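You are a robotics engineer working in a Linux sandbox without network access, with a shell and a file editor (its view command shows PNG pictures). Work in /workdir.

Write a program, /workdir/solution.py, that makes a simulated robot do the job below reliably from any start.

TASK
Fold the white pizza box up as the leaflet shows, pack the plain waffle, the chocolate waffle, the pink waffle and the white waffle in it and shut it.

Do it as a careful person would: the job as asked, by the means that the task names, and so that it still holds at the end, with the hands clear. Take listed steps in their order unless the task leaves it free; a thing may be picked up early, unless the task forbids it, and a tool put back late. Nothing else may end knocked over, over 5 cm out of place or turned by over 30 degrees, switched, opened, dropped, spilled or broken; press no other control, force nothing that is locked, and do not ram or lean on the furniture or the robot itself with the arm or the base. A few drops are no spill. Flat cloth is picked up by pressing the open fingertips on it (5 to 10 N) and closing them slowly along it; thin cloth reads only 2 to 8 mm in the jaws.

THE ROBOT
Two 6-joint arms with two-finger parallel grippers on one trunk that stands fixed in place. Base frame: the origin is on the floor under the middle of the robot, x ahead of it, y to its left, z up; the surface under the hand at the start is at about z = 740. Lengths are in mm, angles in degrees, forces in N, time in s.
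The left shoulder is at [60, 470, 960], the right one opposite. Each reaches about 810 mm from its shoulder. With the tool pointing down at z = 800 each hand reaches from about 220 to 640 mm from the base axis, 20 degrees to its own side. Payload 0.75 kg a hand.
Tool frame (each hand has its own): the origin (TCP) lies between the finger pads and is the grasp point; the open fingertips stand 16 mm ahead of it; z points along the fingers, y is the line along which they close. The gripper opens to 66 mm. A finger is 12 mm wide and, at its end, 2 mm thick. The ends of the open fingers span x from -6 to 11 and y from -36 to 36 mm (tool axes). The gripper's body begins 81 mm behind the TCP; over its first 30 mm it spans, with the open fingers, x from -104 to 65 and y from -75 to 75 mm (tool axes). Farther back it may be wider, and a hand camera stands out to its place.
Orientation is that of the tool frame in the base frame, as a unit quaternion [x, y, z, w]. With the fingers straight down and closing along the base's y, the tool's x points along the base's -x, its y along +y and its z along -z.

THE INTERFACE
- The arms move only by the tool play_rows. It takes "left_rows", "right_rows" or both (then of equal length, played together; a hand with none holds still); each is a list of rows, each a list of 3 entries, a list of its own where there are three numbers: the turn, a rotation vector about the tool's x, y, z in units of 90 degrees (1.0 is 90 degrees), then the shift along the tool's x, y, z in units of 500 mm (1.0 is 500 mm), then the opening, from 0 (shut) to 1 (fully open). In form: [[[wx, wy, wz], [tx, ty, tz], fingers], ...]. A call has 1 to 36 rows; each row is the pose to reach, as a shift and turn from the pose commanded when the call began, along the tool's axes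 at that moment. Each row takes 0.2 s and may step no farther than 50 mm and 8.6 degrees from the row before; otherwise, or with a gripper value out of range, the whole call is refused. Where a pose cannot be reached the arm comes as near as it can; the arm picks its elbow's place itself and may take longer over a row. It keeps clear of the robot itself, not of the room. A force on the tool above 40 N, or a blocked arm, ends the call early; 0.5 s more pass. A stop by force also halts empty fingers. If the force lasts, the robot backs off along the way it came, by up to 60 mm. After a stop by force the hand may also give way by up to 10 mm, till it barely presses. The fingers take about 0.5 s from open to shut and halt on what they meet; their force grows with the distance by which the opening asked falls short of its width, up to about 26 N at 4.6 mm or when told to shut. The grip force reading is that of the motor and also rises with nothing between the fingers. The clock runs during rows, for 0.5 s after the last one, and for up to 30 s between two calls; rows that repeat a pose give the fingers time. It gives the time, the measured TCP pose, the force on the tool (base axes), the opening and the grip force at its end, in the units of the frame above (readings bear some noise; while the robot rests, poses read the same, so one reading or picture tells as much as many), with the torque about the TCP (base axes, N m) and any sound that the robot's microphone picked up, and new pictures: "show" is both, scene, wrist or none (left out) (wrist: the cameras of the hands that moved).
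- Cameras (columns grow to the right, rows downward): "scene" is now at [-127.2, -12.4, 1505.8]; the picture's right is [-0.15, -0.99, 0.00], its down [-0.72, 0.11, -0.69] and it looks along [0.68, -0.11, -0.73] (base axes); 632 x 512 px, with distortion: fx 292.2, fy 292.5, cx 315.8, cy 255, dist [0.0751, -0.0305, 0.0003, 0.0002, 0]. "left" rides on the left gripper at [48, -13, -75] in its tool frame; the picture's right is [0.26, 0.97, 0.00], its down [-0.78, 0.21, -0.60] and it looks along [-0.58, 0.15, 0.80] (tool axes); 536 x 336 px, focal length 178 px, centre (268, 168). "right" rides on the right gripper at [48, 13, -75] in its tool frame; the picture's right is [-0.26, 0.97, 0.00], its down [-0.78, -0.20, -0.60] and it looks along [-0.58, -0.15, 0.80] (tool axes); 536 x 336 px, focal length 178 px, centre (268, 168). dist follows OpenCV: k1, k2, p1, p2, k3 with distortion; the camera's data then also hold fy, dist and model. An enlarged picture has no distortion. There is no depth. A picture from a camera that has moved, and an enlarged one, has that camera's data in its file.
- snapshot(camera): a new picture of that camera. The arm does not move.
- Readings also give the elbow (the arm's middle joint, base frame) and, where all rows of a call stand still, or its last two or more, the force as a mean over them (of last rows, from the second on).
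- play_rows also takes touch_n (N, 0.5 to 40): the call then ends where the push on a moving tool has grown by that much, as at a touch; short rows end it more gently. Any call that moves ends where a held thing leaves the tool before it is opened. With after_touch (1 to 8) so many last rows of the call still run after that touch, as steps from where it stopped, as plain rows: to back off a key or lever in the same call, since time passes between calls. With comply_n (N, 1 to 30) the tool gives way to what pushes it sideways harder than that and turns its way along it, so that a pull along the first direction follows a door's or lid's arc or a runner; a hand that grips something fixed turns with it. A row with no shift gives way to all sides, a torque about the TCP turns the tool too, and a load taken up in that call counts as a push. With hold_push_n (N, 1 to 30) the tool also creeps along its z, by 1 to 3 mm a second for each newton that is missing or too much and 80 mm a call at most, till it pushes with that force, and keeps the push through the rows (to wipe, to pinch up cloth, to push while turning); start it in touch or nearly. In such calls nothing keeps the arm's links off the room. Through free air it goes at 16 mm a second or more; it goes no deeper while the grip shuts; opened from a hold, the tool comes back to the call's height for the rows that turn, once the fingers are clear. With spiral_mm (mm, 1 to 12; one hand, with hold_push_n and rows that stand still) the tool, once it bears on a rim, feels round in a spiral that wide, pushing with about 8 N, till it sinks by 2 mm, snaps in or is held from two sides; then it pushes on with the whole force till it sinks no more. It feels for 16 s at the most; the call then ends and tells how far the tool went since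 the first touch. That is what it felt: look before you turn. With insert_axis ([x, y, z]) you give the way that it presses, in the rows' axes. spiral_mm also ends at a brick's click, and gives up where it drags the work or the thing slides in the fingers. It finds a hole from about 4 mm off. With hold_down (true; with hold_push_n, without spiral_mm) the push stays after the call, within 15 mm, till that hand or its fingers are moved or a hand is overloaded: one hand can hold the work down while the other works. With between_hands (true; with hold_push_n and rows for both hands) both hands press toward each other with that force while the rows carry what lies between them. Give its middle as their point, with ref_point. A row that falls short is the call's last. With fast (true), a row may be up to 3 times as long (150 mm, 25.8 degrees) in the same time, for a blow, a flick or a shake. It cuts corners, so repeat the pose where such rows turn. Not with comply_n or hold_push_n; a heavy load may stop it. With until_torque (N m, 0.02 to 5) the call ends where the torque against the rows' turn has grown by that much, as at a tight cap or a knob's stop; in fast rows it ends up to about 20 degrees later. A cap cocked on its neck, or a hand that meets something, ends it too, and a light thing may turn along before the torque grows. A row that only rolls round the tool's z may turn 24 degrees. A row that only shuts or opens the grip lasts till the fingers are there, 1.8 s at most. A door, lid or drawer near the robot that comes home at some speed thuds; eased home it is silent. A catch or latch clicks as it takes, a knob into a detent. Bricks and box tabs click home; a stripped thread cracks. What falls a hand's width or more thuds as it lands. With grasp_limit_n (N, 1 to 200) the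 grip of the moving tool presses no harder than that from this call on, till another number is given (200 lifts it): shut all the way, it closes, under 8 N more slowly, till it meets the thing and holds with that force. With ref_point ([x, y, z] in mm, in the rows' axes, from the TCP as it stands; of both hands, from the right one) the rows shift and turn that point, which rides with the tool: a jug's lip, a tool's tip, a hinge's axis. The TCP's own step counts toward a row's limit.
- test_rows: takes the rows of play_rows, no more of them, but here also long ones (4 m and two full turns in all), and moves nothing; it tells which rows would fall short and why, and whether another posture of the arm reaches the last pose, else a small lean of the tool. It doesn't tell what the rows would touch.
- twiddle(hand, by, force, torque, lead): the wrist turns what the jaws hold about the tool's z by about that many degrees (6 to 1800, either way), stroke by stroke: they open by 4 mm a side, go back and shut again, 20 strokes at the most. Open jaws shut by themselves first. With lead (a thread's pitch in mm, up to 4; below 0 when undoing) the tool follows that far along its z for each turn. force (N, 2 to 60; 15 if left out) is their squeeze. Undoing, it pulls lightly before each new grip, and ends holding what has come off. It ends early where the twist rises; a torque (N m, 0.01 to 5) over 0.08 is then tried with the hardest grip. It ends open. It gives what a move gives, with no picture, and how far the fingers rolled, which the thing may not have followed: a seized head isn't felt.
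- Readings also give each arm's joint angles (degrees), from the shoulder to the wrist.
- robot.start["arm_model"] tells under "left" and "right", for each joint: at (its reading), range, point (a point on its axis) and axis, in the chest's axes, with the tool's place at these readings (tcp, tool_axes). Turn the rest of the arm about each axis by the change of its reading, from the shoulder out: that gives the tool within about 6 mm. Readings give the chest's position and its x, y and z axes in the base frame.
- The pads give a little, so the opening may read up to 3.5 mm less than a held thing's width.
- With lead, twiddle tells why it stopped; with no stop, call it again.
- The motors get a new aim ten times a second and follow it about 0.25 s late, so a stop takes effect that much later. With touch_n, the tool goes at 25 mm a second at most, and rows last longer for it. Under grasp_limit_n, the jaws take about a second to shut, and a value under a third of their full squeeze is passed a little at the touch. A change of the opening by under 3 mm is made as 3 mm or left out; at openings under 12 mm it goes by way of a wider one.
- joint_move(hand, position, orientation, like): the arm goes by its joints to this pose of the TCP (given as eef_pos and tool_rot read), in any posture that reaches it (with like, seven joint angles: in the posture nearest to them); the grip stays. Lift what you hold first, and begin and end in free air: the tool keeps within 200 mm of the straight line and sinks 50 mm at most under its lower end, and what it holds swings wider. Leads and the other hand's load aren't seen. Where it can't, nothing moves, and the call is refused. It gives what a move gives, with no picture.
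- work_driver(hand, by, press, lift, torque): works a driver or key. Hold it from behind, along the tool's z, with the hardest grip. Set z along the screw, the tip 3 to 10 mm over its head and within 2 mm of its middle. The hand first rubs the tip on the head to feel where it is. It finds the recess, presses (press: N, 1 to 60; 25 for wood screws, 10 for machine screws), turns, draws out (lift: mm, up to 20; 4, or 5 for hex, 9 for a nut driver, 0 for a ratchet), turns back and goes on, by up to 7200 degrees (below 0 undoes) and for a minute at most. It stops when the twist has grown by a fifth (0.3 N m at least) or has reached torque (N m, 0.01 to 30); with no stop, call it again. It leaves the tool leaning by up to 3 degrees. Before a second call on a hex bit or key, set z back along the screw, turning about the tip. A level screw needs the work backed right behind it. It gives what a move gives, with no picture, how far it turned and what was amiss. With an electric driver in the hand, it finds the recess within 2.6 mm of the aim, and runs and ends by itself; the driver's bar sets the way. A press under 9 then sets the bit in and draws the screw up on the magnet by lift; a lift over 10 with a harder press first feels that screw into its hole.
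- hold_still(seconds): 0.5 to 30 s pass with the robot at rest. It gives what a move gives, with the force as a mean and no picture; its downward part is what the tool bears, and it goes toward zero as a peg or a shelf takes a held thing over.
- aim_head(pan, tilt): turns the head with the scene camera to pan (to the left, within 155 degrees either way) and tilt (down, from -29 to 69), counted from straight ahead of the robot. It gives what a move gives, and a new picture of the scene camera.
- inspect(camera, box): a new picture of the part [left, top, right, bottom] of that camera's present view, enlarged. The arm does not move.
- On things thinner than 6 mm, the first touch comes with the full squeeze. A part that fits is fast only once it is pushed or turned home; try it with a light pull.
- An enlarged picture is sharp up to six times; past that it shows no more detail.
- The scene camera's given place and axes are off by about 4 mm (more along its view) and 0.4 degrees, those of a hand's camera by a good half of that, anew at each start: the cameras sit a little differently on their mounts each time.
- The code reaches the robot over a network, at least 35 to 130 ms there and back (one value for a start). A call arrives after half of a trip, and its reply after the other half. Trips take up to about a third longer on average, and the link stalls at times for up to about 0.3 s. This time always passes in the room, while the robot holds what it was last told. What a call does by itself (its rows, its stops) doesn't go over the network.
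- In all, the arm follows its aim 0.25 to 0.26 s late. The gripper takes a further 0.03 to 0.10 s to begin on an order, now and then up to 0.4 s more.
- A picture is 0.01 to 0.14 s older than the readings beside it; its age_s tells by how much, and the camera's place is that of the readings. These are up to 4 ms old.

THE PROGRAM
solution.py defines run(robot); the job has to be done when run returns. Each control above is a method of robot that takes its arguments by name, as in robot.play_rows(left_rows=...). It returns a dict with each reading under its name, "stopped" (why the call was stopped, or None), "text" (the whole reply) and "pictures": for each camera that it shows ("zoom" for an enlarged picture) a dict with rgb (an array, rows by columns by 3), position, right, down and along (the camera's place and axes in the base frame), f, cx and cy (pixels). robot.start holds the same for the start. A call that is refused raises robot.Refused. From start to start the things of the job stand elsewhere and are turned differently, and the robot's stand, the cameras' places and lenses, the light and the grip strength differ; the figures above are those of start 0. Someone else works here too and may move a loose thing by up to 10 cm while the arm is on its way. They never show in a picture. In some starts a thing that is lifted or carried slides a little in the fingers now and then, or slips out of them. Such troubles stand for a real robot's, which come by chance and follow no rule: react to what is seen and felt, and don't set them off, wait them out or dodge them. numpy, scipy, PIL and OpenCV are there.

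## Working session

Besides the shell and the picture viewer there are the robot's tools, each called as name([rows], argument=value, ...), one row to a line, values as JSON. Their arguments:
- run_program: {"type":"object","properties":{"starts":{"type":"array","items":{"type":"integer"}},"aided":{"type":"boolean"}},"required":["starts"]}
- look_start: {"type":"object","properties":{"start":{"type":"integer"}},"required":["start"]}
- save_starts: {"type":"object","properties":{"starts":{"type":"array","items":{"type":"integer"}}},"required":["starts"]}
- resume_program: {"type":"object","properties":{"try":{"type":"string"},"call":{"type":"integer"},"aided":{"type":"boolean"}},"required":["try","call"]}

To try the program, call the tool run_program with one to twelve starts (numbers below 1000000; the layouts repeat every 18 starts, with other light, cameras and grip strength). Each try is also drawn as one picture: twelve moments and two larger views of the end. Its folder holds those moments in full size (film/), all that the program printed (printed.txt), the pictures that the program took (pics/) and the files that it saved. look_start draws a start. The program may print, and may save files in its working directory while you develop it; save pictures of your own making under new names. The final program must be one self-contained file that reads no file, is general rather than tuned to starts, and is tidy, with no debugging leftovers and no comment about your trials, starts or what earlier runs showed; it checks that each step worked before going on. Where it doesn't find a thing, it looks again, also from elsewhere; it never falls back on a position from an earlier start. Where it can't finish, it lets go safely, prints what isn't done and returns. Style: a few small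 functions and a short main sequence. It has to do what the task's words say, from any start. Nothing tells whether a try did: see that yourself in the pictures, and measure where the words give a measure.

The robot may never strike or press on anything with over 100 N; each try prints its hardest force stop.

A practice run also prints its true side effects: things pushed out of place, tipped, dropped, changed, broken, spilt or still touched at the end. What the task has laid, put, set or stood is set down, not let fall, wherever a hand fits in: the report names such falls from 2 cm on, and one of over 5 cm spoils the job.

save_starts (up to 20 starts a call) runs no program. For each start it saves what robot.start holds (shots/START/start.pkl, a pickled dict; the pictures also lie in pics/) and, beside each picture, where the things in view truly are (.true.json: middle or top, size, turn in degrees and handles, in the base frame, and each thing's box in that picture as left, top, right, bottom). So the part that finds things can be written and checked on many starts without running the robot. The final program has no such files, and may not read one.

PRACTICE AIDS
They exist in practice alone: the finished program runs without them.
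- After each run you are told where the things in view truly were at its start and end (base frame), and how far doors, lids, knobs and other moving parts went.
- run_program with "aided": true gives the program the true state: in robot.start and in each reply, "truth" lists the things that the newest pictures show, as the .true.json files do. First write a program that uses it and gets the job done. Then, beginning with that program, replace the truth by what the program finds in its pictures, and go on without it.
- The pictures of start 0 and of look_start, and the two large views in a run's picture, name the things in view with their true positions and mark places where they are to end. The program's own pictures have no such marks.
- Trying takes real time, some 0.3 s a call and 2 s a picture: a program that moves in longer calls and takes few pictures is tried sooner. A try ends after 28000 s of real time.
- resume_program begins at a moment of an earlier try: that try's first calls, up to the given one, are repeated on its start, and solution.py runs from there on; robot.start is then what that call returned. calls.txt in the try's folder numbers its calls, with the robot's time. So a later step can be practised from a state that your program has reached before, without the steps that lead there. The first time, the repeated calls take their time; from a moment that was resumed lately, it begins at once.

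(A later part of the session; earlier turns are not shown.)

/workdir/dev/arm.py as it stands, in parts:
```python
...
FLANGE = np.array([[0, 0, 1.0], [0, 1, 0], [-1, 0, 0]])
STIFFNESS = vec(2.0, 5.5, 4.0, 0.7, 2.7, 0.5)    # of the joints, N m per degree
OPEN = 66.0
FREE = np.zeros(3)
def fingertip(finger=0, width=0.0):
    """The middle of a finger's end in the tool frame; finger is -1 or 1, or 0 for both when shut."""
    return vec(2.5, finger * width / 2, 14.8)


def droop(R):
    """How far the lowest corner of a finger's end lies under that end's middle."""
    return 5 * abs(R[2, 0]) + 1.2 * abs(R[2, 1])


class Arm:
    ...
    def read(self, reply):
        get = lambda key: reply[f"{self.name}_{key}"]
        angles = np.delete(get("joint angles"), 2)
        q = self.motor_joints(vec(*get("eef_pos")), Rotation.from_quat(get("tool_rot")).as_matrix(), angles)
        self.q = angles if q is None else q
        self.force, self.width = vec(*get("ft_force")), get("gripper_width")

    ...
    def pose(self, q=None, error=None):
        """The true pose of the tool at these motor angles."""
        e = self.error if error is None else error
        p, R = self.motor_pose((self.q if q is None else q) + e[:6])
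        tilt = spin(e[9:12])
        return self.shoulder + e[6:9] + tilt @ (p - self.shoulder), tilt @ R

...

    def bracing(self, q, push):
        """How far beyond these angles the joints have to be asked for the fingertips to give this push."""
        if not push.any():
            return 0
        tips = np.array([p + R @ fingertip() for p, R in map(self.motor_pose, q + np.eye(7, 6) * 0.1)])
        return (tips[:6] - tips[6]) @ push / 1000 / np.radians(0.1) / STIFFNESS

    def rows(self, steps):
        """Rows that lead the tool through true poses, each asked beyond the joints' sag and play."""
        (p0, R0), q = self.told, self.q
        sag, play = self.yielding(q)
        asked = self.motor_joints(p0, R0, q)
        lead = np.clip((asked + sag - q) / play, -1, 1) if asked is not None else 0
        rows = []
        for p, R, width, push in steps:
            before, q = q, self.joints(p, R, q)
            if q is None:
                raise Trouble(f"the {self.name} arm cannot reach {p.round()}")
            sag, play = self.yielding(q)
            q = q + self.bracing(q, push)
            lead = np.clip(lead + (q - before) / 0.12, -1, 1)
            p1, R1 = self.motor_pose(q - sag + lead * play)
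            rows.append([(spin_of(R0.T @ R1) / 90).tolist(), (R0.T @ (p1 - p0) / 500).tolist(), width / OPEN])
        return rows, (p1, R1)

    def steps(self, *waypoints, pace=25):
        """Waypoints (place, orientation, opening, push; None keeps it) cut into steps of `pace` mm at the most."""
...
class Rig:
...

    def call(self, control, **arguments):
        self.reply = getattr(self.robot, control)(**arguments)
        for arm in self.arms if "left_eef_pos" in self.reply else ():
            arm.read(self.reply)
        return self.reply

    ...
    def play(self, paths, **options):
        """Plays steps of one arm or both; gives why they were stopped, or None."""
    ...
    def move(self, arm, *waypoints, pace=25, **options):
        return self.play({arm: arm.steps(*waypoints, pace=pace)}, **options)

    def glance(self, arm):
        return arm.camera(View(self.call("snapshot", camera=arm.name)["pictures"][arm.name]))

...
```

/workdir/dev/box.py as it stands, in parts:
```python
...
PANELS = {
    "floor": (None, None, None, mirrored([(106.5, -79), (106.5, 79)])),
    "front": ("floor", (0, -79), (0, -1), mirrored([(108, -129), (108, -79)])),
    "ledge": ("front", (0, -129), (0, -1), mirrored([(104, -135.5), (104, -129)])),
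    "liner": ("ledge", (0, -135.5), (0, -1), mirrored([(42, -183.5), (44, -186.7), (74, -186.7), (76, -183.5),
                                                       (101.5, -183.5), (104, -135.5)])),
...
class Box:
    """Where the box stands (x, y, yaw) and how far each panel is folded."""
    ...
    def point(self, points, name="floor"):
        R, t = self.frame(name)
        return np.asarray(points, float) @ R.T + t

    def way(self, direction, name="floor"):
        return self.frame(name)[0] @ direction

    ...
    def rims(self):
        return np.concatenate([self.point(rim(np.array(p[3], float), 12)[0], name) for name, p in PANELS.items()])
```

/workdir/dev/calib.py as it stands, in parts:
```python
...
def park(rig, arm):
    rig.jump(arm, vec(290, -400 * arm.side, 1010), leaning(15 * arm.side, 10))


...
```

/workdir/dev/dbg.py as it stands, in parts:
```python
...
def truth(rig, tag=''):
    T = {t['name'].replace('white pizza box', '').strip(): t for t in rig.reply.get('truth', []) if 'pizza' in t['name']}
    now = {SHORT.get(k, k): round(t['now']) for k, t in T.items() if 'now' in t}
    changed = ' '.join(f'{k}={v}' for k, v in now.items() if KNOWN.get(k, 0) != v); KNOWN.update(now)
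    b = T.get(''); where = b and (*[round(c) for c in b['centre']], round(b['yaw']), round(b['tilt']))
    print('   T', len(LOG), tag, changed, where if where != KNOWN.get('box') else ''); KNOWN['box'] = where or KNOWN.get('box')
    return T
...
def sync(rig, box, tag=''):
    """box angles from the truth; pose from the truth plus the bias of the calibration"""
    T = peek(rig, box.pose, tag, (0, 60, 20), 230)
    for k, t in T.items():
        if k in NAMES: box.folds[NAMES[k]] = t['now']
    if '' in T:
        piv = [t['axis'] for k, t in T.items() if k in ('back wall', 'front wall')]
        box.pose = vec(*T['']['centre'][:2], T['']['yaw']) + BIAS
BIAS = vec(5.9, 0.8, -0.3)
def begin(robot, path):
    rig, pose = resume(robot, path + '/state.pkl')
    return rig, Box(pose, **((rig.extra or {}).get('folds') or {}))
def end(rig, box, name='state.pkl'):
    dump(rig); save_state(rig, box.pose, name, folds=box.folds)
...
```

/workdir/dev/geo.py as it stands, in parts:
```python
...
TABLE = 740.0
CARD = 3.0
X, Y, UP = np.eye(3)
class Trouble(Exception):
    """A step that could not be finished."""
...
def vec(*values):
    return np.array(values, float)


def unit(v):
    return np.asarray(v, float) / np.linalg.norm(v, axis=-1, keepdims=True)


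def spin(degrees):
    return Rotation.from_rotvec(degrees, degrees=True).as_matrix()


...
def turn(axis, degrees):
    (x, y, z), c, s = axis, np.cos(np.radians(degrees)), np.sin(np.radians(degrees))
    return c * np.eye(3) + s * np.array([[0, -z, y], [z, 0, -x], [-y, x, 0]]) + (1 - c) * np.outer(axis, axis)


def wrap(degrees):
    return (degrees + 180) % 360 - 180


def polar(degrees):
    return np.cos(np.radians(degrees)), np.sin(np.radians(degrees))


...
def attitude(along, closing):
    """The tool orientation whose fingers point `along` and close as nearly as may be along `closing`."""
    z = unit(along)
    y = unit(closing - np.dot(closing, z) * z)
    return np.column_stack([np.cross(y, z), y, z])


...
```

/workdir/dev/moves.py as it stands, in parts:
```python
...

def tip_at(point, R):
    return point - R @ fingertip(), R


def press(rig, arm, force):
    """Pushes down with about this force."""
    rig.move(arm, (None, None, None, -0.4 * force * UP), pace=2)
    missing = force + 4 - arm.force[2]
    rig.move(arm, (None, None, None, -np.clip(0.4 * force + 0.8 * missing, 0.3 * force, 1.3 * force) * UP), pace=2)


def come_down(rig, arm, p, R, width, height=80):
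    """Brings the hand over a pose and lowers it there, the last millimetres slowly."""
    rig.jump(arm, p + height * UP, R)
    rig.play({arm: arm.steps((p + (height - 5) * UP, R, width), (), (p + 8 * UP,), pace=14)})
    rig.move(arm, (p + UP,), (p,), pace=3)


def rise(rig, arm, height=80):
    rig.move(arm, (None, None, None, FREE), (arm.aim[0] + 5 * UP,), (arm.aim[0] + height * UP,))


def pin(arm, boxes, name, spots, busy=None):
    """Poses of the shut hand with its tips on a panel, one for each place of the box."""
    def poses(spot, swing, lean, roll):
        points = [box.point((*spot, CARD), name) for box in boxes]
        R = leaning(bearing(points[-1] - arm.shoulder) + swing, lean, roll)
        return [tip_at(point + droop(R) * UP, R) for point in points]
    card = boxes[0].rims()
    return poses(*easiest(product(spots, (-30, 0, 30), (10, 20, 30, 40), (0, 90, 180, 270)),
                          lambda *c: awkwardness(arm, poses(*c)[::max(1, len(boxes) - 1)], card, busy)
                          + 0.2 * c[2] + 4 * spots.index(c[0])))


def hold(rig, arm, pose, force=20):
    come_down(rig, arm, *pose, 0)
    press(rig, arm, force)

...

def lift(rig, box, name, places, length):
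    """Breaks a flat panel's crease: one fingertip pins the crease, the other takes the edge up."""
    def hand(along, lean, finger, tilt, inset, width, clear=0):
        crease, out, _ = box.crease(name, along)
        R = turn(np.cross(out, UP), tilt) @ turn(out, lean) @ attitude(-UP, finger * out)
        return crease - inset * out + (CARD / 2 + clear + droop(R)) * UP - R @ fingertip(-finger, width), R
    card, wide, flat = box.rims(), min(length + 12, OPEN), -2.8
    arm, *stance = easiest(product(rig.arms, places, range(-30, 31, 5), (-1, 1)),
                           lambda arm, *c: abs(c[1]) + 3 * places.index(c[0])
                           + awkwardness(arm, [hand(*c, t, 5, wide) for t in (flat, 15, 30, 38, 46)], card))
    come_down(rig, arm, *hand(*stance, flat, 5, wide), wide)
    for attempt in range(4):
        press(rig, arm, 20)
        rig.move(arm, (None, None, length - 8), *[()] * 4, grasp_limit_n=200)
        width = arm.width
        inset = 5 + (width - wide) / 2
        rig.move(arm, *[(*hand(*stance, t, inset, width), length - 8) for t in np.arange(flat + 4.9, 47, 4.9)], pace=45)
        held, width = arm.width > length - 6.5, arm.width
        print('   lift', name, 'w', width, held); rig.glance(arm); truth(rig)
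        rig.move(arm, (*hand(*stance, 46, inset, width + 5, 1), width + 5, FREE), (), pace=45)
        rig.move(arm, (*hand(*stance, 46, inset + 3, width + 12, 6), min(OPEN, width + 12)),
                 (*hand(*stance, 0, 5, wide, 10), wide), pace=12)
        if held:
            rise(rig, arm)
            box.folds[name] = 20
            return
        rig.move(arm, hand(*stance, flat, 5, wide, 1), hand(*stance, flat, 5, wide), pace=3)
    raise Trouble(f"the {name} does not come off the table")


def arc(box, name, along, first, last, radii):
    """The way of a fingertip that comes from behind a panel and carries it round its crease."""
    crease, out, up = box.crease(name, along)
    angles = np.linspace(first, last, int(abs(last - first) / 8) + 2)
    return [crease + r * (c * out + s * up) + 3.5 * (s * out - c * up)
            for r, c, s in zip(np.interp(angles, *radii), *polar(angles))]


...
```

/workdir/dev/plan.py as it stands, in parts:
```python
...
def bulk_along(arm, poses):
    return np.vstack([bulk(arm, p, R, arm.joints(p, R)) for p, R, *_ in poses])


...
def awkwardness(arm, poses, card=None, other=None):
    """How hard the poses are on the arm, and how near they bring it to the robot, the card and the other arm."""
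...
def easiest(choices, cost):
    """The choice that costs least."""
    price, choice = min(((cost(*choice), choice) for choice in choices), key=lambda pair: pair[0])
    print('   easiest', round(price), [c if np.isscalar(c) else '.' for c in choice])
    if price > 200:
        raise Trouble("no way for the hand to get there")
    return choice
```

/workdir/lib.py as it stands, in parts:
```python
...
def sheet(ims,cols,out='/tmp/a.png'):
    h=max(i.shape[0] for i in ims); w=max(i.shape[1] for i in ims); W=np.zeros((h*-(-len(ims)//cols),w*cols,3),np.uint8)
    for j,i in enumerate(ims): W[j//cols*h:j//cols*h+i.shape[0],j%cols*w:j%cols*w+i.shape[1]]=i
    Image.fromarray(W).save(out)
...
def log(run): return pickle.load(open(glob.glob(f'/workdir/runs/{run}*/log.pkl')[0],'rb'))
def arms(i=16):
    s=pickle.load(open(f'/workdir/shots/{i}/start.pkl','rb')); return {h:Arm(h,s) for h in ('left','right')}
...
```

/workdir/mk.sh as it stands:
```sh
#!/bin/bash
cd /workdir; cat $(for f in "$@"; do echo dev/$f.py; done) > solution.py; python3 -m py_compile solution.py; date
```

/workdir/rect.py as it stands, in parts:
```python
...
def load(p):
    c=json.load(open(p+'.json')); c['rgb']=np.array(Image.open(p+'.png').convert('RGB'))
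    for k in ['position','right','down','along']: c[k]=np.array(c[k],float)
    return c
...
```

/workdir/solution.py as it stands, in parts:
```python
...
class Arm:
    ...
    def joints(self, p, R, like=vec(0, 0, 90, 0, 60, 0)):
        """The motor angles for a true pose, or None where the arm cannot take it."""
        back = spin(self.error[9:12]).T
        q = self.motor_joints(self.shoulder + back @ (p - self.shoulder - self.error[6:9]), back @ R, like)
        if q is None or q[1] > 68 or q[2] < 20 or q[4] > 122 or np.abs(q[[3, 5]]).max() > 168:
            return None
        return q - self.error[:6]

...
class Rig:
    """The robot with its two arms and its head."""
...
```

```bash
cd /workdir; python3 - <<'E'
s=open('dev/arm.py').read()
old=s[s.index("    def bracing("):s.index("    def rows(")]
new='''    def levers(self, q):
        """How far the fingertips go for a degree of each joint."""
        tips = np.array([p + R @ fingertip() for p, R in map(self.motor_pose, q + np.eye(7, 6) * 0.1)])
        return (tips[:6] - tips[6]) / 0.1

    def bracing(self, q, push):
        """How far beyond these angles the joints have to be asked for the fingertips to give this push."""
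        return self.levers(q) @ push / STIFFNESS if push.any() else 0

    def tip(self):
        p, R = self.pose()
        return p + R @ fingertip()

    def lag(self):
        return self.aim[0] + self.aim[1] @ fingertip() - self.tip()

    def lacking(self):
        """The further push that would make up for the fingertips' lag."""
        levers = self.levers(self.q)
        return np.linalg.solve(levers.T @ (levers / STIFFNESS[:, None]), self.lag())

'''
s=s.replace(old,new).replace("STIFFNESS = vec(2.0, 5.5, 4.0, 0.7, 2.7, 0.5)    # of the joints, N m per degree","STIFFNESS = vec(2.0, 5.5, 4.0, 0.7, 2.7, 0.5) * 1000 * np.radians(1)    # of the joints, N mm per square degree")
open('dev/arm.py','w').write(s)
s=open('dev/geo.py').read()
s=s.replace('''def spin(degrees):''','''def capped(v, most):
    return v * min(1, most / (np.linalg.norm(v) + 1e-9))


def spin(degrees):''')
open('dev/geo.py','w').write(s)
s=open('dev/plan.py').read()
s+='''

def tip_at(point, R):
    """The pose with the shut fingertips at a point, or as low as they come over the card there."""
    return vec(*point[:2], max(point[2], TABLE + CARD + droop(R))) - R @ fingertip(), R


SLANTS = [vec(x, y, 1) for x, y in product(np.tan(np.radians(np.arange(-44, 45, 11))), repeat=2) if np.hypot(x, y) < 1.1]


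def approach(arm, box, points, behind=None, lean=10, other=None):
    """Poses of the shut hand along points, leaning `lean` toward the directions `behind` if it can, and their cost."""
    card, each = box.rims(), np.arange(len(points))
    keys = np.unique(np.linspace(0, each[-1], 2 if behind is None else 4).round().astype(int))

    def cost(k, slant, closing):
        upright = 0.25 * np.degrees(np.arccos(unit(slant)[2]))
        back = 0 if behind is None else max(0, lean - np.degrees(np.arctan(slant[:2] @ unit(behind[k][:2]))))
        return upright + back + awkwardness(arm, [tip_at(points[k], attitude(-slant, closing))], card, other)

    def course(closing):
        chosen = np.array([min(SLANTS, key=lambda slant: cost(k, slant, closing)) for k in keys])
        slants = np.column_stack([np.interp(each, keys, part) for part in chosen.T])
        return (max(cost(k, slants[k], closing) for k in each),
                [tip_at(point, attitude(-slant, closing)) for point, slant in zip(points, slants)])
    return min((course(box.way(d)) for d in (X, -X, Y, -Y)), key=lambda option: option[0])


def cheapest(options):
    """Of options (cost, ...), the rest of the one that costs least."""
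    options = list(options)
    cost, *best = min(options, key=lambda option: option[0])
    print('   costs', [round(min(o[0], 999)) for o in options][:12])
    if cost > 200:
        raise Trouble("no way for the hand to get there")
    return best
'''
open('dev/plan.py','w').write(s)
s=open('dev/moves.py').read()
s=s.replace('''def tip_at(point, R):
    return point - R @ fingertip(), R


''','')
old=s[s.index("def pin("):s.index("def lift(")]
new='''def pin(arm, boxes, name, spots, other=None):
    """Poses of the shut hand with its tips on a panel, one for each place of the box."""
    def option(spot):
        cost, poses = approach(arm, boxes[0], [box.point((*spot, 0), name) for box in boxes], other=other)
        return cost + 4 * spots.index(spot), poses
    return cheapest(map(option, spots))[0]


def hold(rig, arm, pose, force=20):
    come_down(rig, arm, *pose, 0)
    press(rig, arm, force)


def slide(rig, box, goal):
    """Draws the blank over the table with a fingertip of each hand."""
    change = vec(*(goal - box.pose)[:2], wrap(goal[2] - box.pose[2]))
    count = int(max(np.abs(change * (1, 1, 3)).max() / 8, 2)) + 1
    stages = [Box(box.pose + change * t, **box.folds) for t in np.linspace(0, 1, count)]
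    front, back = sorted(rig.arms, key=lambda arm: arm.shoulder @ box.way(Y))
    paths = {front: pin(front, stages, "floor", [(0, -50), (40, -50)])}
    paths[back] = pin(back, stages, "lid", [(0, 200), (50, 200), (-50, 200)], bulk_along(front, paths[front]))
    for arm, path in paths.items():
        hold(rig, arm, path[0], 12)
    for k in [*range(2, count, 2), count - 1, count - 1]:
        pushes = {}
        for arm, path in paths.items():
            along = capped(arm.aim[3] * (1, 1, 0) + 0.25 * arm.lag() * (1, 1, 0), 9)
            pushes[arm] = along + UP * np.clip(arm.aim[3][2] + 0.4 * (arm.force[2] - 14), -25, 0)
            print('   slide', k, arm.name, arm.lag(), arm.force, pushes[arm])
        rig.play({arm: arm.steps((*path[k], 0, pushes[arm]), pace=8) for arm, path in paths.items()})
    rig.play({arm: arm.steps((None, None, None, FREE), (arm.aim[0] + 5 * UP,), (arm.aim[0] + 80 * UP,)) for arm in paths})
    box.pose = stages[-1].pose


'''
s=s.replace(old,new)
s=s.replace('''        rig.move(arm, (*hand(*stance, 46, inset, width + 5, 1), width + 5, FREE), (), pace=45)
        rig.move(arm, (*hand(*stance, 46, inset + 3, width + 12, 6), min(OPEN, width + 12)),
                 (*hand(*stance, 0, 5, wide, 10), wide), pace=12)
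''','''        rig.move(arm, (*hand(*stance, 46, inset, width, 1), None, FREE), hand(*stance, 46, inset, width, 4), (),
                 (*hand(*stance, 46, inset + 3, wide, 8), wide), hand(*stance, 0, 5, wide, 12), pace=12)
''')
old=s[s.index("def arc("):]
new='''def sweep(rig, box, name, places, angles, radii, spots, strength=1.0):
    """One hand pins the panel's neighbour, the other comes from behind the panel and carries it round its crease."""
    course = np.linspace(angles[0], angles[-1], int((angles[-1] - angles[0]) / 8) + 2)
    reach = np.interp(course, angles, radii)

    def option(arm, along):
        crease, out, up = box.crease(name, along)
        spokes = [c * out + s * up for c, s in zip(*polar(course))]
        fronts = [c * up - s * out for c, s in zip(*polar(course))]
        points = [crease + r * spoke - 3.5 * front for r, spoke, front in zip(reach, spokes, fronts)]
        cost, poses = approach(arm, box, points, [1e-3 * out - front for front in fronts])
        return cost + 3 * places.index(along), arm, poses, fronts
    arm, poses, fronts = cheapest(option(*choice) for choice in product(rig.arms, places))
    other = rig.left if arm is rig.right else rig.right
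    pinned = "lid" if PANELS[name][0] == "lid" else "floor"
    hold(rig, other, pin(other, [box], pinned, spots, bulk_along(arm, poses))[0])
    come_down(rig, arm, *poses[0], 0)
    pushes = [front * strength * (1.3 * max(angle, 0) + 29) / r for front, angle, r in zip(fronts, course, reach)]
    extra = FREE
    for first in range(1, len(poses) + 3, 3):
        part = [min(k, len(poses) - 1) for k in range(first, first + 3)]
        rig.move(arm, *[(*poses[k], 0, pushes[k] + extra) for k in part], pace=8)
        extra = capped(extra + 0.6 * arm.lacking(), 6)
        rig.glance(arm); truth(rig, f'{course[part[-1]]:.0f} lag {arm.lag()} extra {extra}')
    rig.move(arm, *[(*pose, 0, FREE) for pose in poses[-2:len(poses) // 3:-2]], pace=12)
    rise(rig, arm)
    rise(rig, other)
'''
s=s.replace(old,new)
open('dev/moves.py','w').write(s)
E
cat > dev/e12.py <<'E'


def run(robot):
    rig, box = begin(robot, '009_start16')
    F, K = rig.left, rig.right
    try:
        slide(rig, box, vec(385, 125, 180) + BIAS); park(rig, K); sync(rig, box); end(rig, box, 's0.pkl')
        for side in ('left side', 'right side'):
            lift(rig, box, side, [0, 30, -30, 55, -55], 50.5)
        park(rig, F); sync(rig, box); end(rig, box, 's1.pkl')
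        for side, s in (('left side', -1), ('right side', 1)):
            sweep(rig, box, side, [s * 45, -s * 45], (5, 48, 90, 140), (53, 43, 38, 36), [(0, 30), (-s * 30, 30), (0, 65), (0, -30), (0, -65)])
            park(rig, F); park(rig, K); sync(rig, box)
    finally:
        end(rig, box)
E
./mk.sh geo cam blank arm calib box plan moves dbg e12; python3 - <<'E'
exec(open('/workdir/lib.py').read())
a=arms()['left']; b=Box((390,125,180)); t=time.time(); print(approach(a,b,[vec(500,170,760+i) for i in range(18)],[X]*18)[0],time.time()-t)
E
```

```text
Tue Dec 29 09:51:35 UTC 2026
3.8426680929308086 0.3242762088775635
```

resume_program(try="009_start16", call=42, aided=true)

```text
start 16: the program ran to its end; ended at 209 s after 101 calls; force stops 0; side effects: none; picture: runs/025_start16/film.png
truly, at the start (base frame, mm): white pizza box middle [408.0, 100.0, 741.0], turned 178.0 degrees; plain waffle middle [346.0, -306.0, 760.0], turned -92.0 degrees; white pizza box inside top [408.0, 98.0, 743.0], turned 178.0 degrees; chocolate waffle middle [430.0, -314.0, 760.0], turned -99.0 degrees; pink waffle middle [513.0, -322.0, 760.0], turned -93.0 degrees; white waffle middle [597.0, -330.0, 760.0], turned -97.0 degrees; power valve middle [350.0, -453.0, 792.0], turned -90.0 degrees; power valve middle [415.0, -453.0, 792.0], turned -90.0 degrees; power valve middle [480.0, -453.0, 792.0], turned -90.0 degrees; waffle board middle [472.0, -318.0, 745.0], turned -95.0 degrees; rectifier valve middle [415.0, -518.0, 792.0], turned -90.0 degrees; small valve middle [260.0, -445.0, 778.0], turned -90.0 degrees; white pizza box back wall middle [404.0, -4.0, 741.0], turned to -0.0 degrees (shut 90.0, open 0.0); white pizza box right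 back ear middle [273.0, 2.0, 741.0], turned to 0.0 degrees (shut 90.0, open 0.0); white pizza box right side middle [277.0, 105.0, 741.0], turned to 0.0 degrees (shut 90.0, open 0.0); small valve middle [350.0, -518.0, 778.0], turned -90.0 degrees
truly, at the end (base frame, mm): white pizza box middle [403.0, 110.0, 742.0], turned 177.0 degrees; plain waffle middle [346.0, -306.0, 760.0], turned -92.0 degrees; white pizza box inside top [403.0, 108.0, 743.0], turned 177.0 degrees; chocolate waffle middle [430.0, -314.0, 760.0], turned -99.0 degrees; pink waffle middle [513.0, -322.0, 760.0], turned -93.0 degrees; white waffle middle [597.0, -330.0, 760.0], turned -97.0 degrees; power valve middle [350.0, -453.0, 792.0], turned -90.0 degrees; small valve middle [260.0, -445.0, 778.0], turned -90.0 degrees; wheel unit middle [282.0, 436.0, 769.0], turned -90.0 degrees; small valve middle [260.0, -495.0, 778.0], turned -90.0 degrees; power valve middle [415.0, -453.0, 792.0], turned -90.0 degrees; ball castor middle [282.0, 368.0, 753.0], turned -90.0 degrees; small valve middle [350.0, -518.0, 778.0], turned -90.0 degrees; wheel unit middle [282.0, 506.0, 769.0], turned -90.0 degrees; small valve middle [260.0, -545.0, 778.0], turned -90.0 degrees; rectifier valve middle [415.0, -518.0, 792.0], turned -90.0 degrees
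truly, parts that move: white pizza box back wall turns from 90 (shut) to 0 (open) degrees: -0 at the start, -0.1 to 0.1 on the way, 0 at the end; white pizza box right back ear turns from 90 (shut) to 0 (open) degrees: 0 at the start, -0.2 to 0.1 on the way, -0.2 at the end; white pizza box right side turns from 90 (shut) to 0 (open) degrees: 0 at the start, 0 to 134.3 on the way, 72.9 at the end; white pizza box front wall turns from 90 (shut) to 0 (open) degrees: -0 at the start, -0 to 0.2 on the way, 0 at the end; white pizza box wall top turns from 90 (shut) to 0 (open) degrees: -0 at the start, -0 to -0 on the way, 0 at the end; white pizza box inner wall turns from 90 (shut) to 0 (open) degrees: -0 at the start, -0 to -0 on the way, 0 at the end; white pizza box right front ear turns from 90 (shut) to 0 (open) degrees: -0 at the start, -0.3 to 0.3 on the way, -0.3 at the end; white pizza box left front ear turns from 90 (shut) to 0 (open) degrees: -0 at the start, -9.5 to 0.3 on the way, -0.5 at the end
   costs [0, 4]
   costs [0, 4, 8]
   slide 2 left [ 0.2 -0.5 -0.4] [ 3.1 -2.6 12.3] [  0.   -0.1 -10.1]
   slide 2 right [-0.6 -1.1 -0. ] [ 4.6  6.2 12.6] [ -0.1  -0.3 -11. ]
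   slide 3 left [1.  1.  0.1] [ 6.4 -6.9  3.7] [  0.3   0.1 -14.2]
   slide 3 right [-10.3  12.1   0. ] [-3.4 -8.4 16.7] [-2.7  2.7 -9.9]
   slide 3 left [-0.   0.5 -0.1] [ 6.2 -6.5  6.6] [  0.3   0.3 -17.2]
   slide 3 right [-10.9  11.6  -0.3] [ 1.5 -9.  14. ] [-5.4  5.6 -9.9]
   T 16   (399, 112, 742, 179, 0)
STATE s0.pkl at call 58
   easiest 32 ['.', -55, 0, 1]
   lift left side w 40.8 False
   T 24   (396, 113, 742, 179, 0)
   lift left side w 46.6 True
   T 31  Ls=48 (396, 114, 742, 178, 0)
   easiest 0 ['.', 0, 0, -1]
   lift right side w 45.9 True
   T 41  Rs=49 (397, 114, 741, 178, 0)
   T 45   (399, 114, 742, 178, 0)
STATE s1.pkl at call 87
   costs [21, 38, 999, 999]
   costs [7, 10, 14, 31, 999]
   T 55 29 lag [-2.  -0.3 -4. ] extra [ 0.8 -0.9 -2.1] Ls=28 Rs=22 (399, 115, 741, 178, 0)
   T 57 53 lag [-6.7 -2.1 -5. ] extra [-1.7 -0.6 -2.8] Ls=45 (398, 115, 741, 178, 0)
   T 59 76 lag [-9.3 -8.6 -6.6] extra [-1.8 -2.6 -5.1] Ls=65 (397, 115, 741, 178, 0)
   T 61 100 lag [-6.  -6.2 -7. ] extra [-0.2 -2.9 -5.2] Ls=95 
   T 63 124 lag [ 2.9 -0.   2.9] extra [ 0.7 -3.1 -4.2] Ls=127 
   T 65 140 lag [0.2 0.4 0.6] extra [ 0.4 -2.7 -3.6] Ls=138 LFe=-6 LBe=-6 
   T 67 140 lag [1.1 0.  1. ] extra [ 0.7 -2.8 -3.2] Ls=139 LFe=-10 LBe=-9 
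   T 73   (398, 115, 742, 178, 0)
   costs [24, 27, 39, 30]
   costs [11, 15, 16, 61, 999]
   T 83 29 lag [ 4.  -1.7  1.9] extra [ 1.5 -0.7  0.7] Rs=29 Ls=76 LBe=0 LFe=0 (397, 114, 741, 178, 0)
   T 85 53 lag [ 6.9 -0.9 -0.3] extra [ 4.4 -2.4 -3.3] Rs=50 (398, 114, 741, 178, 0)
   T 87 76 lag [10.   3.1 -1. ] extra [ 4.3 -1.7 -3.8] Rs=60 (403, 110, 741, 178, 0)
   T 89 100 lag [-3.   3.5 -2.5] extra [ 2.8  0.  -3.9] Rs=96 (403, 110, 741, 177, 0)
   T 91 124 lag [-0.5 -0.5  1.3] extra [ 1.9  0.6 -1.8] Rs=116 
   T 93 140 lag [-1.1 -0.9  1.4] extra [0.6 1.3 0.7] Rs=134 
   T 95 140 lag [-1.1 -0.9  1.5] extra [-0.8  2.1  3.4]  
   T 101   (403, 110, 742, 177, 0)
STATE state.pkl at call 143
```

```bash
cd /workdir
python3 - <<'E'
s=open('dev/moves.py').read()
old=s[s.index("def slide("):s.index("def lift(")]
new='''def tow(rig, box, name, goal):
    """Takes a standing wall between the fingers and draws the box over the table by it."""
    change = vec(*(goal - box.pose)[:2], wrap(goal[2] - box.pose[2]))
    count = int(max(np.abs(change * (1, 1, 3)).max() / 10, 1)) + 1
    stages = [Box(box.pose + change * t, **box.folds) for t in np.linspace(0, 1, count)]

    def poses(along, aside, finger, stages):
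        for stage in stages:
            crease, out, up = stage.crease(name, along)
            c, s = polar(stage.folds[name])
            spoke, front = c * out + s * up, c * up - s * out
            yield crease + 36 * spoke, turn(front, aside) @ attitude(-spoke, finger * front)
    card, some = box.rims(), stages[::4] + stages[-1:]
    arm, *stance = easiest(product(rig.arms, (0, 30, -30), range(-40, 41, 10), (-1, 1)),
                           lambda arm, *c: awkwardness(arm, list(poses(*c, some))) + 0.3 * abs(c[1]) + 0.2 * abs(c[0]))
    path = list(poses(*stance, stages))
    come_down(rig, arm, *path[0], 34)
    rig.move(arm, (None, None, 0), (), (), grasp_limit_n=20)
    print('   grip', arm.width)
    if arm.width > 0.5 or True:
        rig.move(arm, *path, (), pace=10)
        box.pose = stages[-1].pose
    rig.move(arm, (None, None, 34), ())
    rise(rig, arm)


'''
s=s.replace(old,new)
open('dev/moves.py','w').write(s)
E
cat > dev/e14.py <<'E'


def run(robot):
    rig, box = begin(robot, '025_start16')
    F, K = rig.left, rig.right
    try:
        tow(rig, box, 'right side', vec(385, 120, 180) + BIAS); park(rig, F); sync(rig, box); end(rig, box, 's0.pkl')
        for side, s in (('right ', 1), ('left ', -1)):
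            for ear, e in (('front ear', -1), ('back ear', 1)):
                sweep(rig, box, side + ear, [0], (-15, 90, 172), (42, 42, 42), [(0, -30 * e), (-s * 40, -30 * e), (0, -60 * e), (-s * 40, -60 * e)], 0.33)
                park(rig, F); park(rig, K); sync(rig, box)
    finally:
        end(rig, box)
E
./mk.sh geo cam blank arm calib box plan moves dbg e14
```

```text
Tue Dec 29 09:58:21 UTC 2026
```

resume_program(try="025_start16", call=143, aided=true)

```text
start 16: the program crashed; ended at 209 s after 0 calls; force stops 0; side effects: none; picture: runs/026_start16/film.png
truly, at the start (base frame, mm): white pizza box middle [408.0, 100.0, 741.0], turned 178.0 degrees; plain waffle middle [346.0, -306.0, 760.0], turned -92.0 degrees; white pizza box inside top [408.0, 98.0, 743.0], turned 178.0 degrees; chocolate waffle middle [430.0, -314.0, 760.0], turned -99.0 degrees; pink waffle middle [513.0, -322.0, 760.0], turned -93.0 degrees; white waffle middle [597.0, -330.0, 760.0], turned -97.0 degrees; power valve middle [350.0, -453.0, 792.0], turned -90.0 degrees; power valve middle [415.0, -453.0, 792.0], turned -90.0 degrees; power valve middle [480.0, -453.0, 792.0], turned -90.0 degrees; waffle board middle [472.0, -318.0, 745.0], turned -95.0 degrees; rectifier valve middle [415.0, -518.0, 792.0], turned -90.0 degrees; small valve middle [260.0, -445.0, 778.0], turned -90.0 degrees; white pizza box back wall middle [404.0, -4.0, 741.0], turned to -0.0 degrees (shut 90.0, open 0.0); white pizza box right back ear middle [273.0, 2.0, 741.0], turned to 0.0 degrees (shut 90.0, open 0.0); white pizza box right side middle [277.0, 105.0, 741.0], turned to 0.0 degrees (shut 90.0, open 0.0); small valve middle [350.0, -518.0, 778.0],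 turned -90.0 degrees
truly, at the end (base frame, mm): white pizza box middle [403.0, 110.0, 742.0], turned 177.0 degrees; plain waffle middle [346.0, -306.0, 760.0], turned -92.0 degrees; white pizza box inside top [403.0, 108.0, 743.0], turned 177.0 degrees; chocolate waffle middle [430.0, -314.0, 760.0], turned -99.0 degrees; pink waffle middle [513.0, -322.0, 760.0], turned -93.0 degrees; white waffle middle [597.0, -330.0, 760.0], turned -97.0 degrees; power valve middle [350.0, -453.0, 792.0], turned -90.0 degrees; small valve middle [260.0, -445.0, 778.0], turned -90.0 degrees; wheel unit middle [282.0, 436.0, 769.0], turned -90.0 degrees; small valve middle [260.0, -495.0, 778.0], turned -90.0 degrees; power valve middle [415.0, -453.0, 792.0], turned -90.0 degrees; ball castor middle [282.0, 368.0, 753.0], turned -90.0 degrees; small valve middle [350.0, -518.0, 778.0], turned -90.0 degrees; wheel unit middle [282.0, 506.0, 769.0], turned -90.0 degrees; small valve middle [260.0, -545.0, 778.0], turned -90.0 degrees; rectifier valve middle [415.0, -518.0, 792.0], turned -90.0 degrees
truly, parts that move: white pizza box back wall turns from 90 (shut) to 0 (open) degrees: -0 at the start, -0.1 to 0.1 on the way, 0 at the end; white pizza box right back ear turns from 90 (shut) to 0 (open) degrees: 0 at the start, -0.2 to 0.1 on the way, -0.2 at the end; white pizza box right side turns from 90 (shut) to 0 (open) degrees: 0 at the start, 0 to 134.3 on the way, 72.9 at the end; white pizza box front wall turns from 90 (shut) to 0 (open) degrees: -0 at the start, -0 to 0.2 on the way, 0 at the end; white pizza box wall top turns from 90 (shut) to 0 (open) degrees: -0 at the start, -0 to -0 on the way, 0 at the end; white pizza box inner wall turns from 90 (shut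) to 0 (open) degrees: -0 at the start, -0 to -0 on the way, 0 at the end; white pizza box right front ear turns from 90 (shut) to 0 (open) degrees: -0 at the start, -0.3 to 0.3 on the way, -0.3 at the end; white pizza box left front ear turns from 90 (shut) to 0 (open) degrees: -0 at the start, -9.5 to 0.3 on the way, -0.5 at the end
   easiest 383 ['.', 0, 0, -1]
STATE state.pkl at call 143
Traceback (most recent call last):
  File "solution.py", line 846, in run
    tow(rig, box, 'right side', vec(385, 120, 180) + BIAS); park(rig, F); sync(rig, box); end(rig, box, 's0.pkl')
    ~~~^^^^^^^^^^^^^^^^^^^^^^^^^^^^^^^^^^^^^^^^^^^^^^^^^^^
  File "solution.py", line 687, in tow
    arm, *stance = easiest(product(rig.arms, (0, 30, -30), range(-40, 41, 10), (-1, 1)),
                   ~~~~~~~^^^^^^^^^^^^^^^^^^^^^^^^^^^^^^^^^^^^^^^^^^^^^^^^^^^^^^^^^^^^^^
  File "solution.py", line 601, in easiest
    raise Trouble("no way for the hand to get there")
<run_path>.Trouble: no way for the hand to get there
```

```bash
cd /workdir; cat > dry.py <<'E'
# dry run of solution.py: planning only, the arms follow their aims perfectly
import pickle,sys,os,time
os.chdir('/tmp'); G={'__name__':'x'}; exec(open('/workdir/solution.py').read(),G); Rig=G['Rig']; np=G['np']
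def land(arm,step):
    q=arm.joints(*step[:2],arm.q)
    if q is None: raise G['Trouble'](f'dry: {arm.name} cannot reach {step[0].round()}')
    arm.q,arm.aim,arm.width,arm.force=q,step,step[2]+3,-np.array(step[3])+[0,0,4]
def jump(self,arm,p,R): arm.q=arm.joints(p,R) if arm.joints(p,R) is not None else arm.q; land(arm,(p,R,arm.aim[2],G['FREE']))
def play(self,paths,**k):
    for arm,path in paths.items():
        for s in path:
            q=arm.q; land(arm,s)
            if abs(arm.q-q).max()>30 or arm.q[4]<8: print('   !! wrist',arm.name,s[0].round(),q.round(),arm.q.round())
Rig.jump,Rig.play=jump,play
Rig.glance=lambda *a:None; Rig.zoom=lambda *a:None; Rig.call=lambda s,*a,**k:{}
G['truth']=lambda *a:{}; G['dump']=G['save_state']=lambda *a,**k:None
class R: start=pickle.load(open('/workdir/shots/16/start.pkl','rb'))
t=time.time(); G['run'](R()); print('dry ok',round(time.time()-t),'s')
E
python3 - <<'E'
s=open('dev/moves.py').read()
s=s.replace('''            c, s = polar(stage.folds[name])
            spoke, front = c * out + s * up, c * up - s * out
            yield crease + 36 * spoke, turn(front, aside) @ attitude(-spoke, finger * front)
''','''            yield crease + 36 * up + 3 * out, turn(out, aside) @ attitude(-up, finger * out)
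''').replace("*path[0], 34)","*path[0], 40)").replace("(None, None, 34), ())","(None, None, 40), ())")
s=s.replace('''    rise(rig, arm)
    rise(rig, other)
''','''    rise(rig, arm)
    rise(rig, other)
    box.folds[name] = 0.6 * angles[-1] - 9
''')
open('dev/moves.py','w').write(s)
E
./mk.sh geo cam blank arm calib box plan moves dbg e14; python3 dry.py
```

```text
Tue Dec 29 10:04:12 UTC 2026
   easiest 0 ['.', 0, 0, -1]
   grip 3.0
   costs [17, 999]
   costs [9, 15, 16, 21]
   costs [12, 12]
   costs [156, 202, 250, 999]
   costs [12, 999]
   costs [7, 10, 14, 16]
   costs [50, 51]
   costs [46, 30, 106, 39]
dry ok 3 s
```

```bash
cd /workdir; python3 - <<'E'
s=open('dev/moves.py').read()
old=s[s.index("def pin("):s.index("def hold(")]
new='''def pin(arm, box, name, spots, other):
    """The cost and the pose of pinning a panel to the table with shut fingertips, out of the other arm's way."""
    options = [approach(arm, box, [box.point((*spot, 0), name)], other=other) for spot in spots]
    return min(((cost + 4 * k, poses[0]) for k, (cost, poses) in enumerate(options)), key=lambda option: option[0])


'''
s=s.replace(old,new)
old=s[s.index("        return cost + 3 * places.index(along)"):s.index("    come_down(rig, arm, *poses[0], 0)")]
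new='''        if cost == np.inf:
            return (cost,)
        more, pinning = pin(rig.other(arm), box, "lid" if PANELS[name][0] == "lid" else "floor", spots, bulk_along(arm, poses))
        return cost + more + 3 * places.index(along), arm, poses, fronts, pinning
    arm, poses, fronts, pinning = cheapest(option(*choice) for choice in product(rig.arms, places))
    other = rig.other(arm)
    hold(rig, other, pinning)
'''
s=s.replace(old,new)
open('dev/moves.py','w').write(s)
s=open('dev/arm.py').read()
s=s.replace('''    def call(self, control''','''    def other(self, arm):
        return self.left if arm is self.right else self.right

    def call(self, control''')
open('dev/arm.py','w').write(s)
E
./mk.sh geo cam blank arm calib box plan moves dbg e14; python3 dry.py
```

```text
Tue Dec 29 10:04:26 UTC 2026
   easiest 0 ['.', 0, 0, -1]
   grip 3.0
   costs [26, 999]
   costs [167, 16]
   costs [19, 999]
   costs [80, 54]
dry ok 3 s
```

resume_program(try="025_start16", call=143, aided=true)

```text
start 16: the program ran to its end; ended at 378 s after 137 calls; force stops 1, the hardest at 41 N; side effects: none; picture: runs/027_start16/film.png
truly, at the start (base frame, mm): white pizza box middle [408.0, 100.0, 741.0], turned 178.0 degrees; plain waffle middle [346.0, -306.0, 760.0], turned -92.0 degrees; white pizza box inside top [408.0, 98.0, 743.0], turned 178.0 degrees; chocolate waffle middle [430.0, -314.0, 760.0], turned -99.0 degrees; pink waffle middle [513.0, -322.0, 760.0], turned -93.0 degrees; white waffle middle [597.0, -330.0, 760.0], turned -97.0 degrees; power valve middle [350.0, -453.0, 792.0], turned -90.0 degrees; power valve middle [415.0, -453.0, 792.0], turned -90.0 degrees; power valve middle [480.0, -453.0, 792.0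], turned -90.0 degrees; waffle board middle [472.0, -318.0, 745.0], turned -95.0 degrees; rectifier valve middle [415.0, -518.0, 792.0], turned -90.0 degrees; small valve middle [260.0, -445.0, 778.0], turned -90.0 degrees; white pizza box back wall middle [404.0, -4.0, 741.0], turned to -0.0 degrees (shut 90.0, open 0.0); white pizza box right back ear middle [273.0, 2.0, 741.0], turned to 0.0 degrees (shut 90.0, open 0.0); white pizza box right side middle [277.0, 105.0, 741.0], turned to 0.0 degrees (shut 90.0, open 0.0); small valve middle [350.0, -518.0, 778.0], turned -90.0 degrees
truly, at the end (base frame, mm): white pizza box middle [426.0, 114.0, 742.0], turned -168.0 degrees; plain waffle middle [346.0, -306.0, 760.0], turned -92.0 degrees; white pizza box inside top [427.0, 113.0, 743.0], turned -168.0 degrees; chocolate waffle middle [430.0, -314.0, 760.0], turned -99.0 degrees; pink waffle middle [513.0, -322.0, 760.0], turned -93.0 degrees; white waffle middle [597.0, -330.0, 760.0], turned -97.0 degrees; power valve middle [350.0, -453.0, 792.0], turned -90.0 degrees; small valve middle [260.0, -445.0, 778.0], turned -90.0 degrees; wheel unit middle [282.0, 436.0, 769.0], turned -90.0 degrees; small valve middle [260.0, -495.0, 778.0], turned -90.0 degrees; power valve middle [415.0, -453.0, 792.0], turned -90.0 degrees; ball castor middle [282.0, 368.0, 753.0], turned -90.0 degrees; small valve middle [350.0, -518.0, 778.0], turned -90.0 degrees; wheel unit middle [282.0, 506.0, 769.0], turned -90.0 degrees; small valve middle [260.0, -545.0, 778.0], turned -90.0 degrees; rectifier valve middle [415.0, -518.0, 792.0], turned -90.0 degrees
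truly, parts that move: white pizza box back wall turns from 90 (shut) to 0 (open) degrees: -0 at the start, -0 to -0 on the way, -0 at the end; white pizza box right back ear turns from 90 (shut) to 0 (open) degrees: 0 at the start, -2.9 to 4.8 on the way, 1.2 at the end; white pizza box right side turns from 90 (shut) to 0 (open) degrees: 0 at the start, 0 to 92.8 on the way, 50.6 at the end; white pizza box right front ear turns from 90 (shut) to 0 (open) degrees: -0.3 at the start, -0.3 to 8.5 on the way, 1.2 at the end; white pizza box front wall turns from 90 (shut) to 0 (open) degrees: 0 at the start, 0 to 0.1 on the way, 0.1 at the end; white pizza box wall top turns from 90 (shut) to 0 (open) degrees: 0 at the start, 0 to 0 on the way, -0 at the end; white pizza box inner wall turns from 90 (shut) to 0 (open) degrees: 0 at the start, 0 to 0 on the way, 0 at the end; white pizza box left side turns from 90 (shut) to 0 (open) degrees: 75.8 at the start, 48.7 to 108.1 on the way, 76 at the end
ommanded pose is now the measured one
   T 31 149 lag [0. 0. 0.] extra [ 0.3 -4.8 -3.6] RFe=3 Rs=88 Ls=75 (392, 106, 742, -174, 0)
   T 33 172 lag [ -9.5  -8.6 -10.2] extra [ 0.4 -3.3 -5. ] RFe=1 Rs=51 (414, 99, 742, -177, 0)
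   T 35 172 lag [-9.3 -9.5 -7.7] extra [ 0.2 -3.2 -5.1] Rs=57 (414, 99, 741, -177, 0)
   T 41   (414, 99, 742, -177, 0)
   costs [159, 9]
   T 51 8 lag [0.7 0.5 0.7] extra [0.2 0.2 0.2] RBe=3 Rs=67 (417, 102, 741, -176, 0)
   T 53 32 lag [-0.6 -0.9 -1.6] extra [ 0.2  0.2 -0.6] RBe=4 Rs=70 
   T 55 55 lag [-0.8 -0.2 -1.4] extra [ 0.3  0.7 -1.7] RBe=5 Rs=71 
   T 57 78 lag [ 2.1 -1.1  0.6] extra [ 0.5  0.1 -1.1] RBe=2 Rs=72 
   T 59 102 lag [-0.5  0.6  0.1] extra [ 0.5  0.4 -1.2] RBe=1 
   T 61 125 lag [0.1 0.5 0.9] extra [ 0.5  0.4 -0.8] Rs=66 
   T 63 149 lag [-0.9  1.   1.7] extra [ 0.  -0.1  0.2] Rs=54 
   T 65 172 lag [-0.8  1.7  0.3] extra [ 0.5  1.6 -0.7] Rs=28 
   T 67 172 lag [-0.7  0.1  1.2] extra [-0.2  0.4  0.5] Rs=27 
   T 73   (417, 102, 742, -176, 0)
   costs [21, 999]
   T 83 8 lag [-0.9 -0.1 -0.4] extra [-0.6  0.2  0.2] LFe=3 Ls=81 Rs=51 (418, 103, 741, -176, 0)
   T 85 32 lag [ 0.1  0.  -0.2] extra [-0.3  0.1 -0.1] Ls=80 
   T 87 55 lag [-0.6 -0.1 -0.6] extra [-0.5  0.1 -0.3] Ls=78 
   T 89 78 lag [ 1.6  1.4 -0.4] extra [ 0.7 -0.2 -1.1] Ls=83 
   T 91 102 lag [-0.8 -0.9  0.7] extra [-0.1  0.  -0.5] LFe=1 Ls=82 
   T 93 125 lag [-1.8  0.  -1.8] extra [-0.7  0.2 -0.9] Ls=80 
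   T 95 149 lag [-5.8 -6.  -2.1] extra [-2.  -0.6 -1.4] Ls=79 
   T 97 172 lag [-17.7 -13.8 -11.4] extra [-4.3 -2.  -3.7] Ls=59 
   T 99 172 lag [-17.9 -14.1 -11.2] extra [-4.3 -2.  -3.7]  
   T 105   (418, 103, 742, -176, 0)
   costs [100, 999]
   T 115 8 lag [-18.8  -6.2 -25.3] extra [ 1.8 -3.2 -4.7] LBe=-6 Rs=37 Ls=63 (425, 103, 741, -178, 0)
   T 117 32 lag [-11.1  -3.7 -14.4] extra [ 1.6 -3.1 -4.9] LBe=-4 Ls=82 
   T 119 55 lag [ 4.5  6.3 -0.2] extra [ 0.6 -0.7 -3.8] LBe=6 Ls=104 
   T 121 78 lag [2.5 2.2 0.8] extra [ 1.1 -0.6 -3.7] LBe=1 Ls=95 
   T 123 102 lag [11.3 13.1  2.9] extra [ 0.6  3.2 -1.7] Rs=44 Ls=108 (425, 105, 741, -176, 0)
   T 125 125 lag [ 2.9  7.6 -5.5] extra [ 1.7  3.9 -3.5] Rs=49 Ls=100 (424, 114, 741, -169, 0)
   T 127 149 lag [  3.6  17.  -17.9] extra [ 2.5  2.1 -5. ] Ls=98 (424, 115, 741, -169, 0)
   T 129 172 lag [ -5.7  21.7 -33.1] extra [ 0.4  2.4 -5.5] LBe=2 Ls=81 
   T 131 172 lag [ -6.3  21.2 -33.1] extra [-0.5  2.5 -5.4] Ls=80 (424, 115, 741, -168, 0)
   T 137   (426, 114, 742, -168, 0)
STATE state.pkl at call 280
```

```bash
cd /workdir; head -c 1500 runs/027_start16/printed.txt; ls runs/027_start16/pics | grep png | head -50 | tr '\n' ' '; python3 - <<'E'
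exec(open('/workdir/lib.py').read())
L=log('027')
ims=[]
for i in (8,19,21,23,51,53,55,57,59):
    r=L[i-1][2]; 
    if 'pictures' in r and r['pictures']: ims.append(list(r['pictures'].values())[0]['rgb'][:400,:560])
    else: print('no pic',i,L[i-1][0])
sheet(ims,3)
E
```

```text
   easiest 0 ['.', 0, 0, -1]
   grip 10.2
   T 9   (381, 119, 742, 180, 0)
STATE s0.pkl at call 152
   costs [30, 999]
   T 19 8 lag [ 2.7 -1.9  0.6] extra [ 1.3 -1.1 -1.1] RFe=5 Rs=85 Ls=76 (380, 117, 741, 180, 0)
   T 21 32 lag [-0.  -1.   0.8] extra [ 1.  -1.2  0.4] RFe=4 Rs=82 
   T 23 55 lag [-0.6  0.8 -0.4] extra [ 0.6 -0.6  0.7] RFe=5 Rs=80 
   T 25 78 lag [ 0.3  1.4 -0.7] extra [ 0.9 -0.1  0.2] RFe=3 Rs=81 
   T 27 102 lag [-1.5 -9.   2.7] extra [ 0.5 -4.7 -0.6] RFe=1 Rs=85 (380, 116, 741, 180, 0)
   T 29 125 lag [ -6.4 -10.2  -2. ] extra [ 0.3 -4.8 -3.6] RFe=5 Rs=93 (383, 109, 741, -176, 0)
   STOP 30 stopped in row 3 (left hand): the force on the tool passed its limit at 41 N (the readings are from after the stop); the commanded pose is now the measured one
   T 31 149 lag [0. 0. 0.] extra [ 0.3 -4.8 -3.6] RFe=3 Rs=88 Ls=75 (392, 106, 742, -174, 0)
   T 33 172 lag [ -9.5  -8.6 -10.2] extra [ 0.4 -3.3 -5. ] RFe=1 Rs=51 (414, 99, 742, -177, 0)
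   T 35 172 lag [-9.3 -9.5 -7.7] extra [ 0.2 -3.2 -5.1] Rs=57 (414, 99, 741, -177, 0)
   T 41   (414, 99, 742, -177, 0)
   costs [159, 9]
   T 51 8 lag [0.7 0.5 0.7] extra [0.2 0.2 0.2] RBe=3 Rs=67 (417, 102, 741, -176, 0)
   T 53 32 lag [-0.6 -0.9 -1.6] extra [ 0.2  0.2 -0.6] RBe=4 Rs=70 
   T 55 55 lag [-0.8 -0.2 -1.4] extra [ 0.3  0.7 -1.7] RBe=5 Rs=71 
   T 57 78 lag [ 2.1 -1.1  0.6] extra [ 0.5  0.1 -1.1] RBe=2 Rs=72 
   T 59 102 lag [-0.5  0.6  0.1] extra [ 0.5  0.4 -1.2] RBe=1 
   T 61 125 lag [0.1 0.5 0.9] extra [ 0.5  0175_zoom.png 185_zoom.png 196_left.png 198_left.png 200_left.png 202_left.png 204_left.png 207_left.png 209_left.png 211_left.png 213_left.png 220_zoom.png 231_right.png 233_right.png 235_right.png 237_right.png 239_right.png 241_right.png 243_right.png 245_right.png 248_right.png 254_zoom.png 265_left.png 267_left.png 269_left.png 271_left.png 274_left.png 276_left.png 278_left.png 280_left.png 282_left.png 288_zoom.png 299_left.png 301_left.png 304_left.png 306_left.png 308_left.png 310_left.png 312_left.png 314_left.png 316_left.png 323_zoom.png no pic 8 joint_move
```

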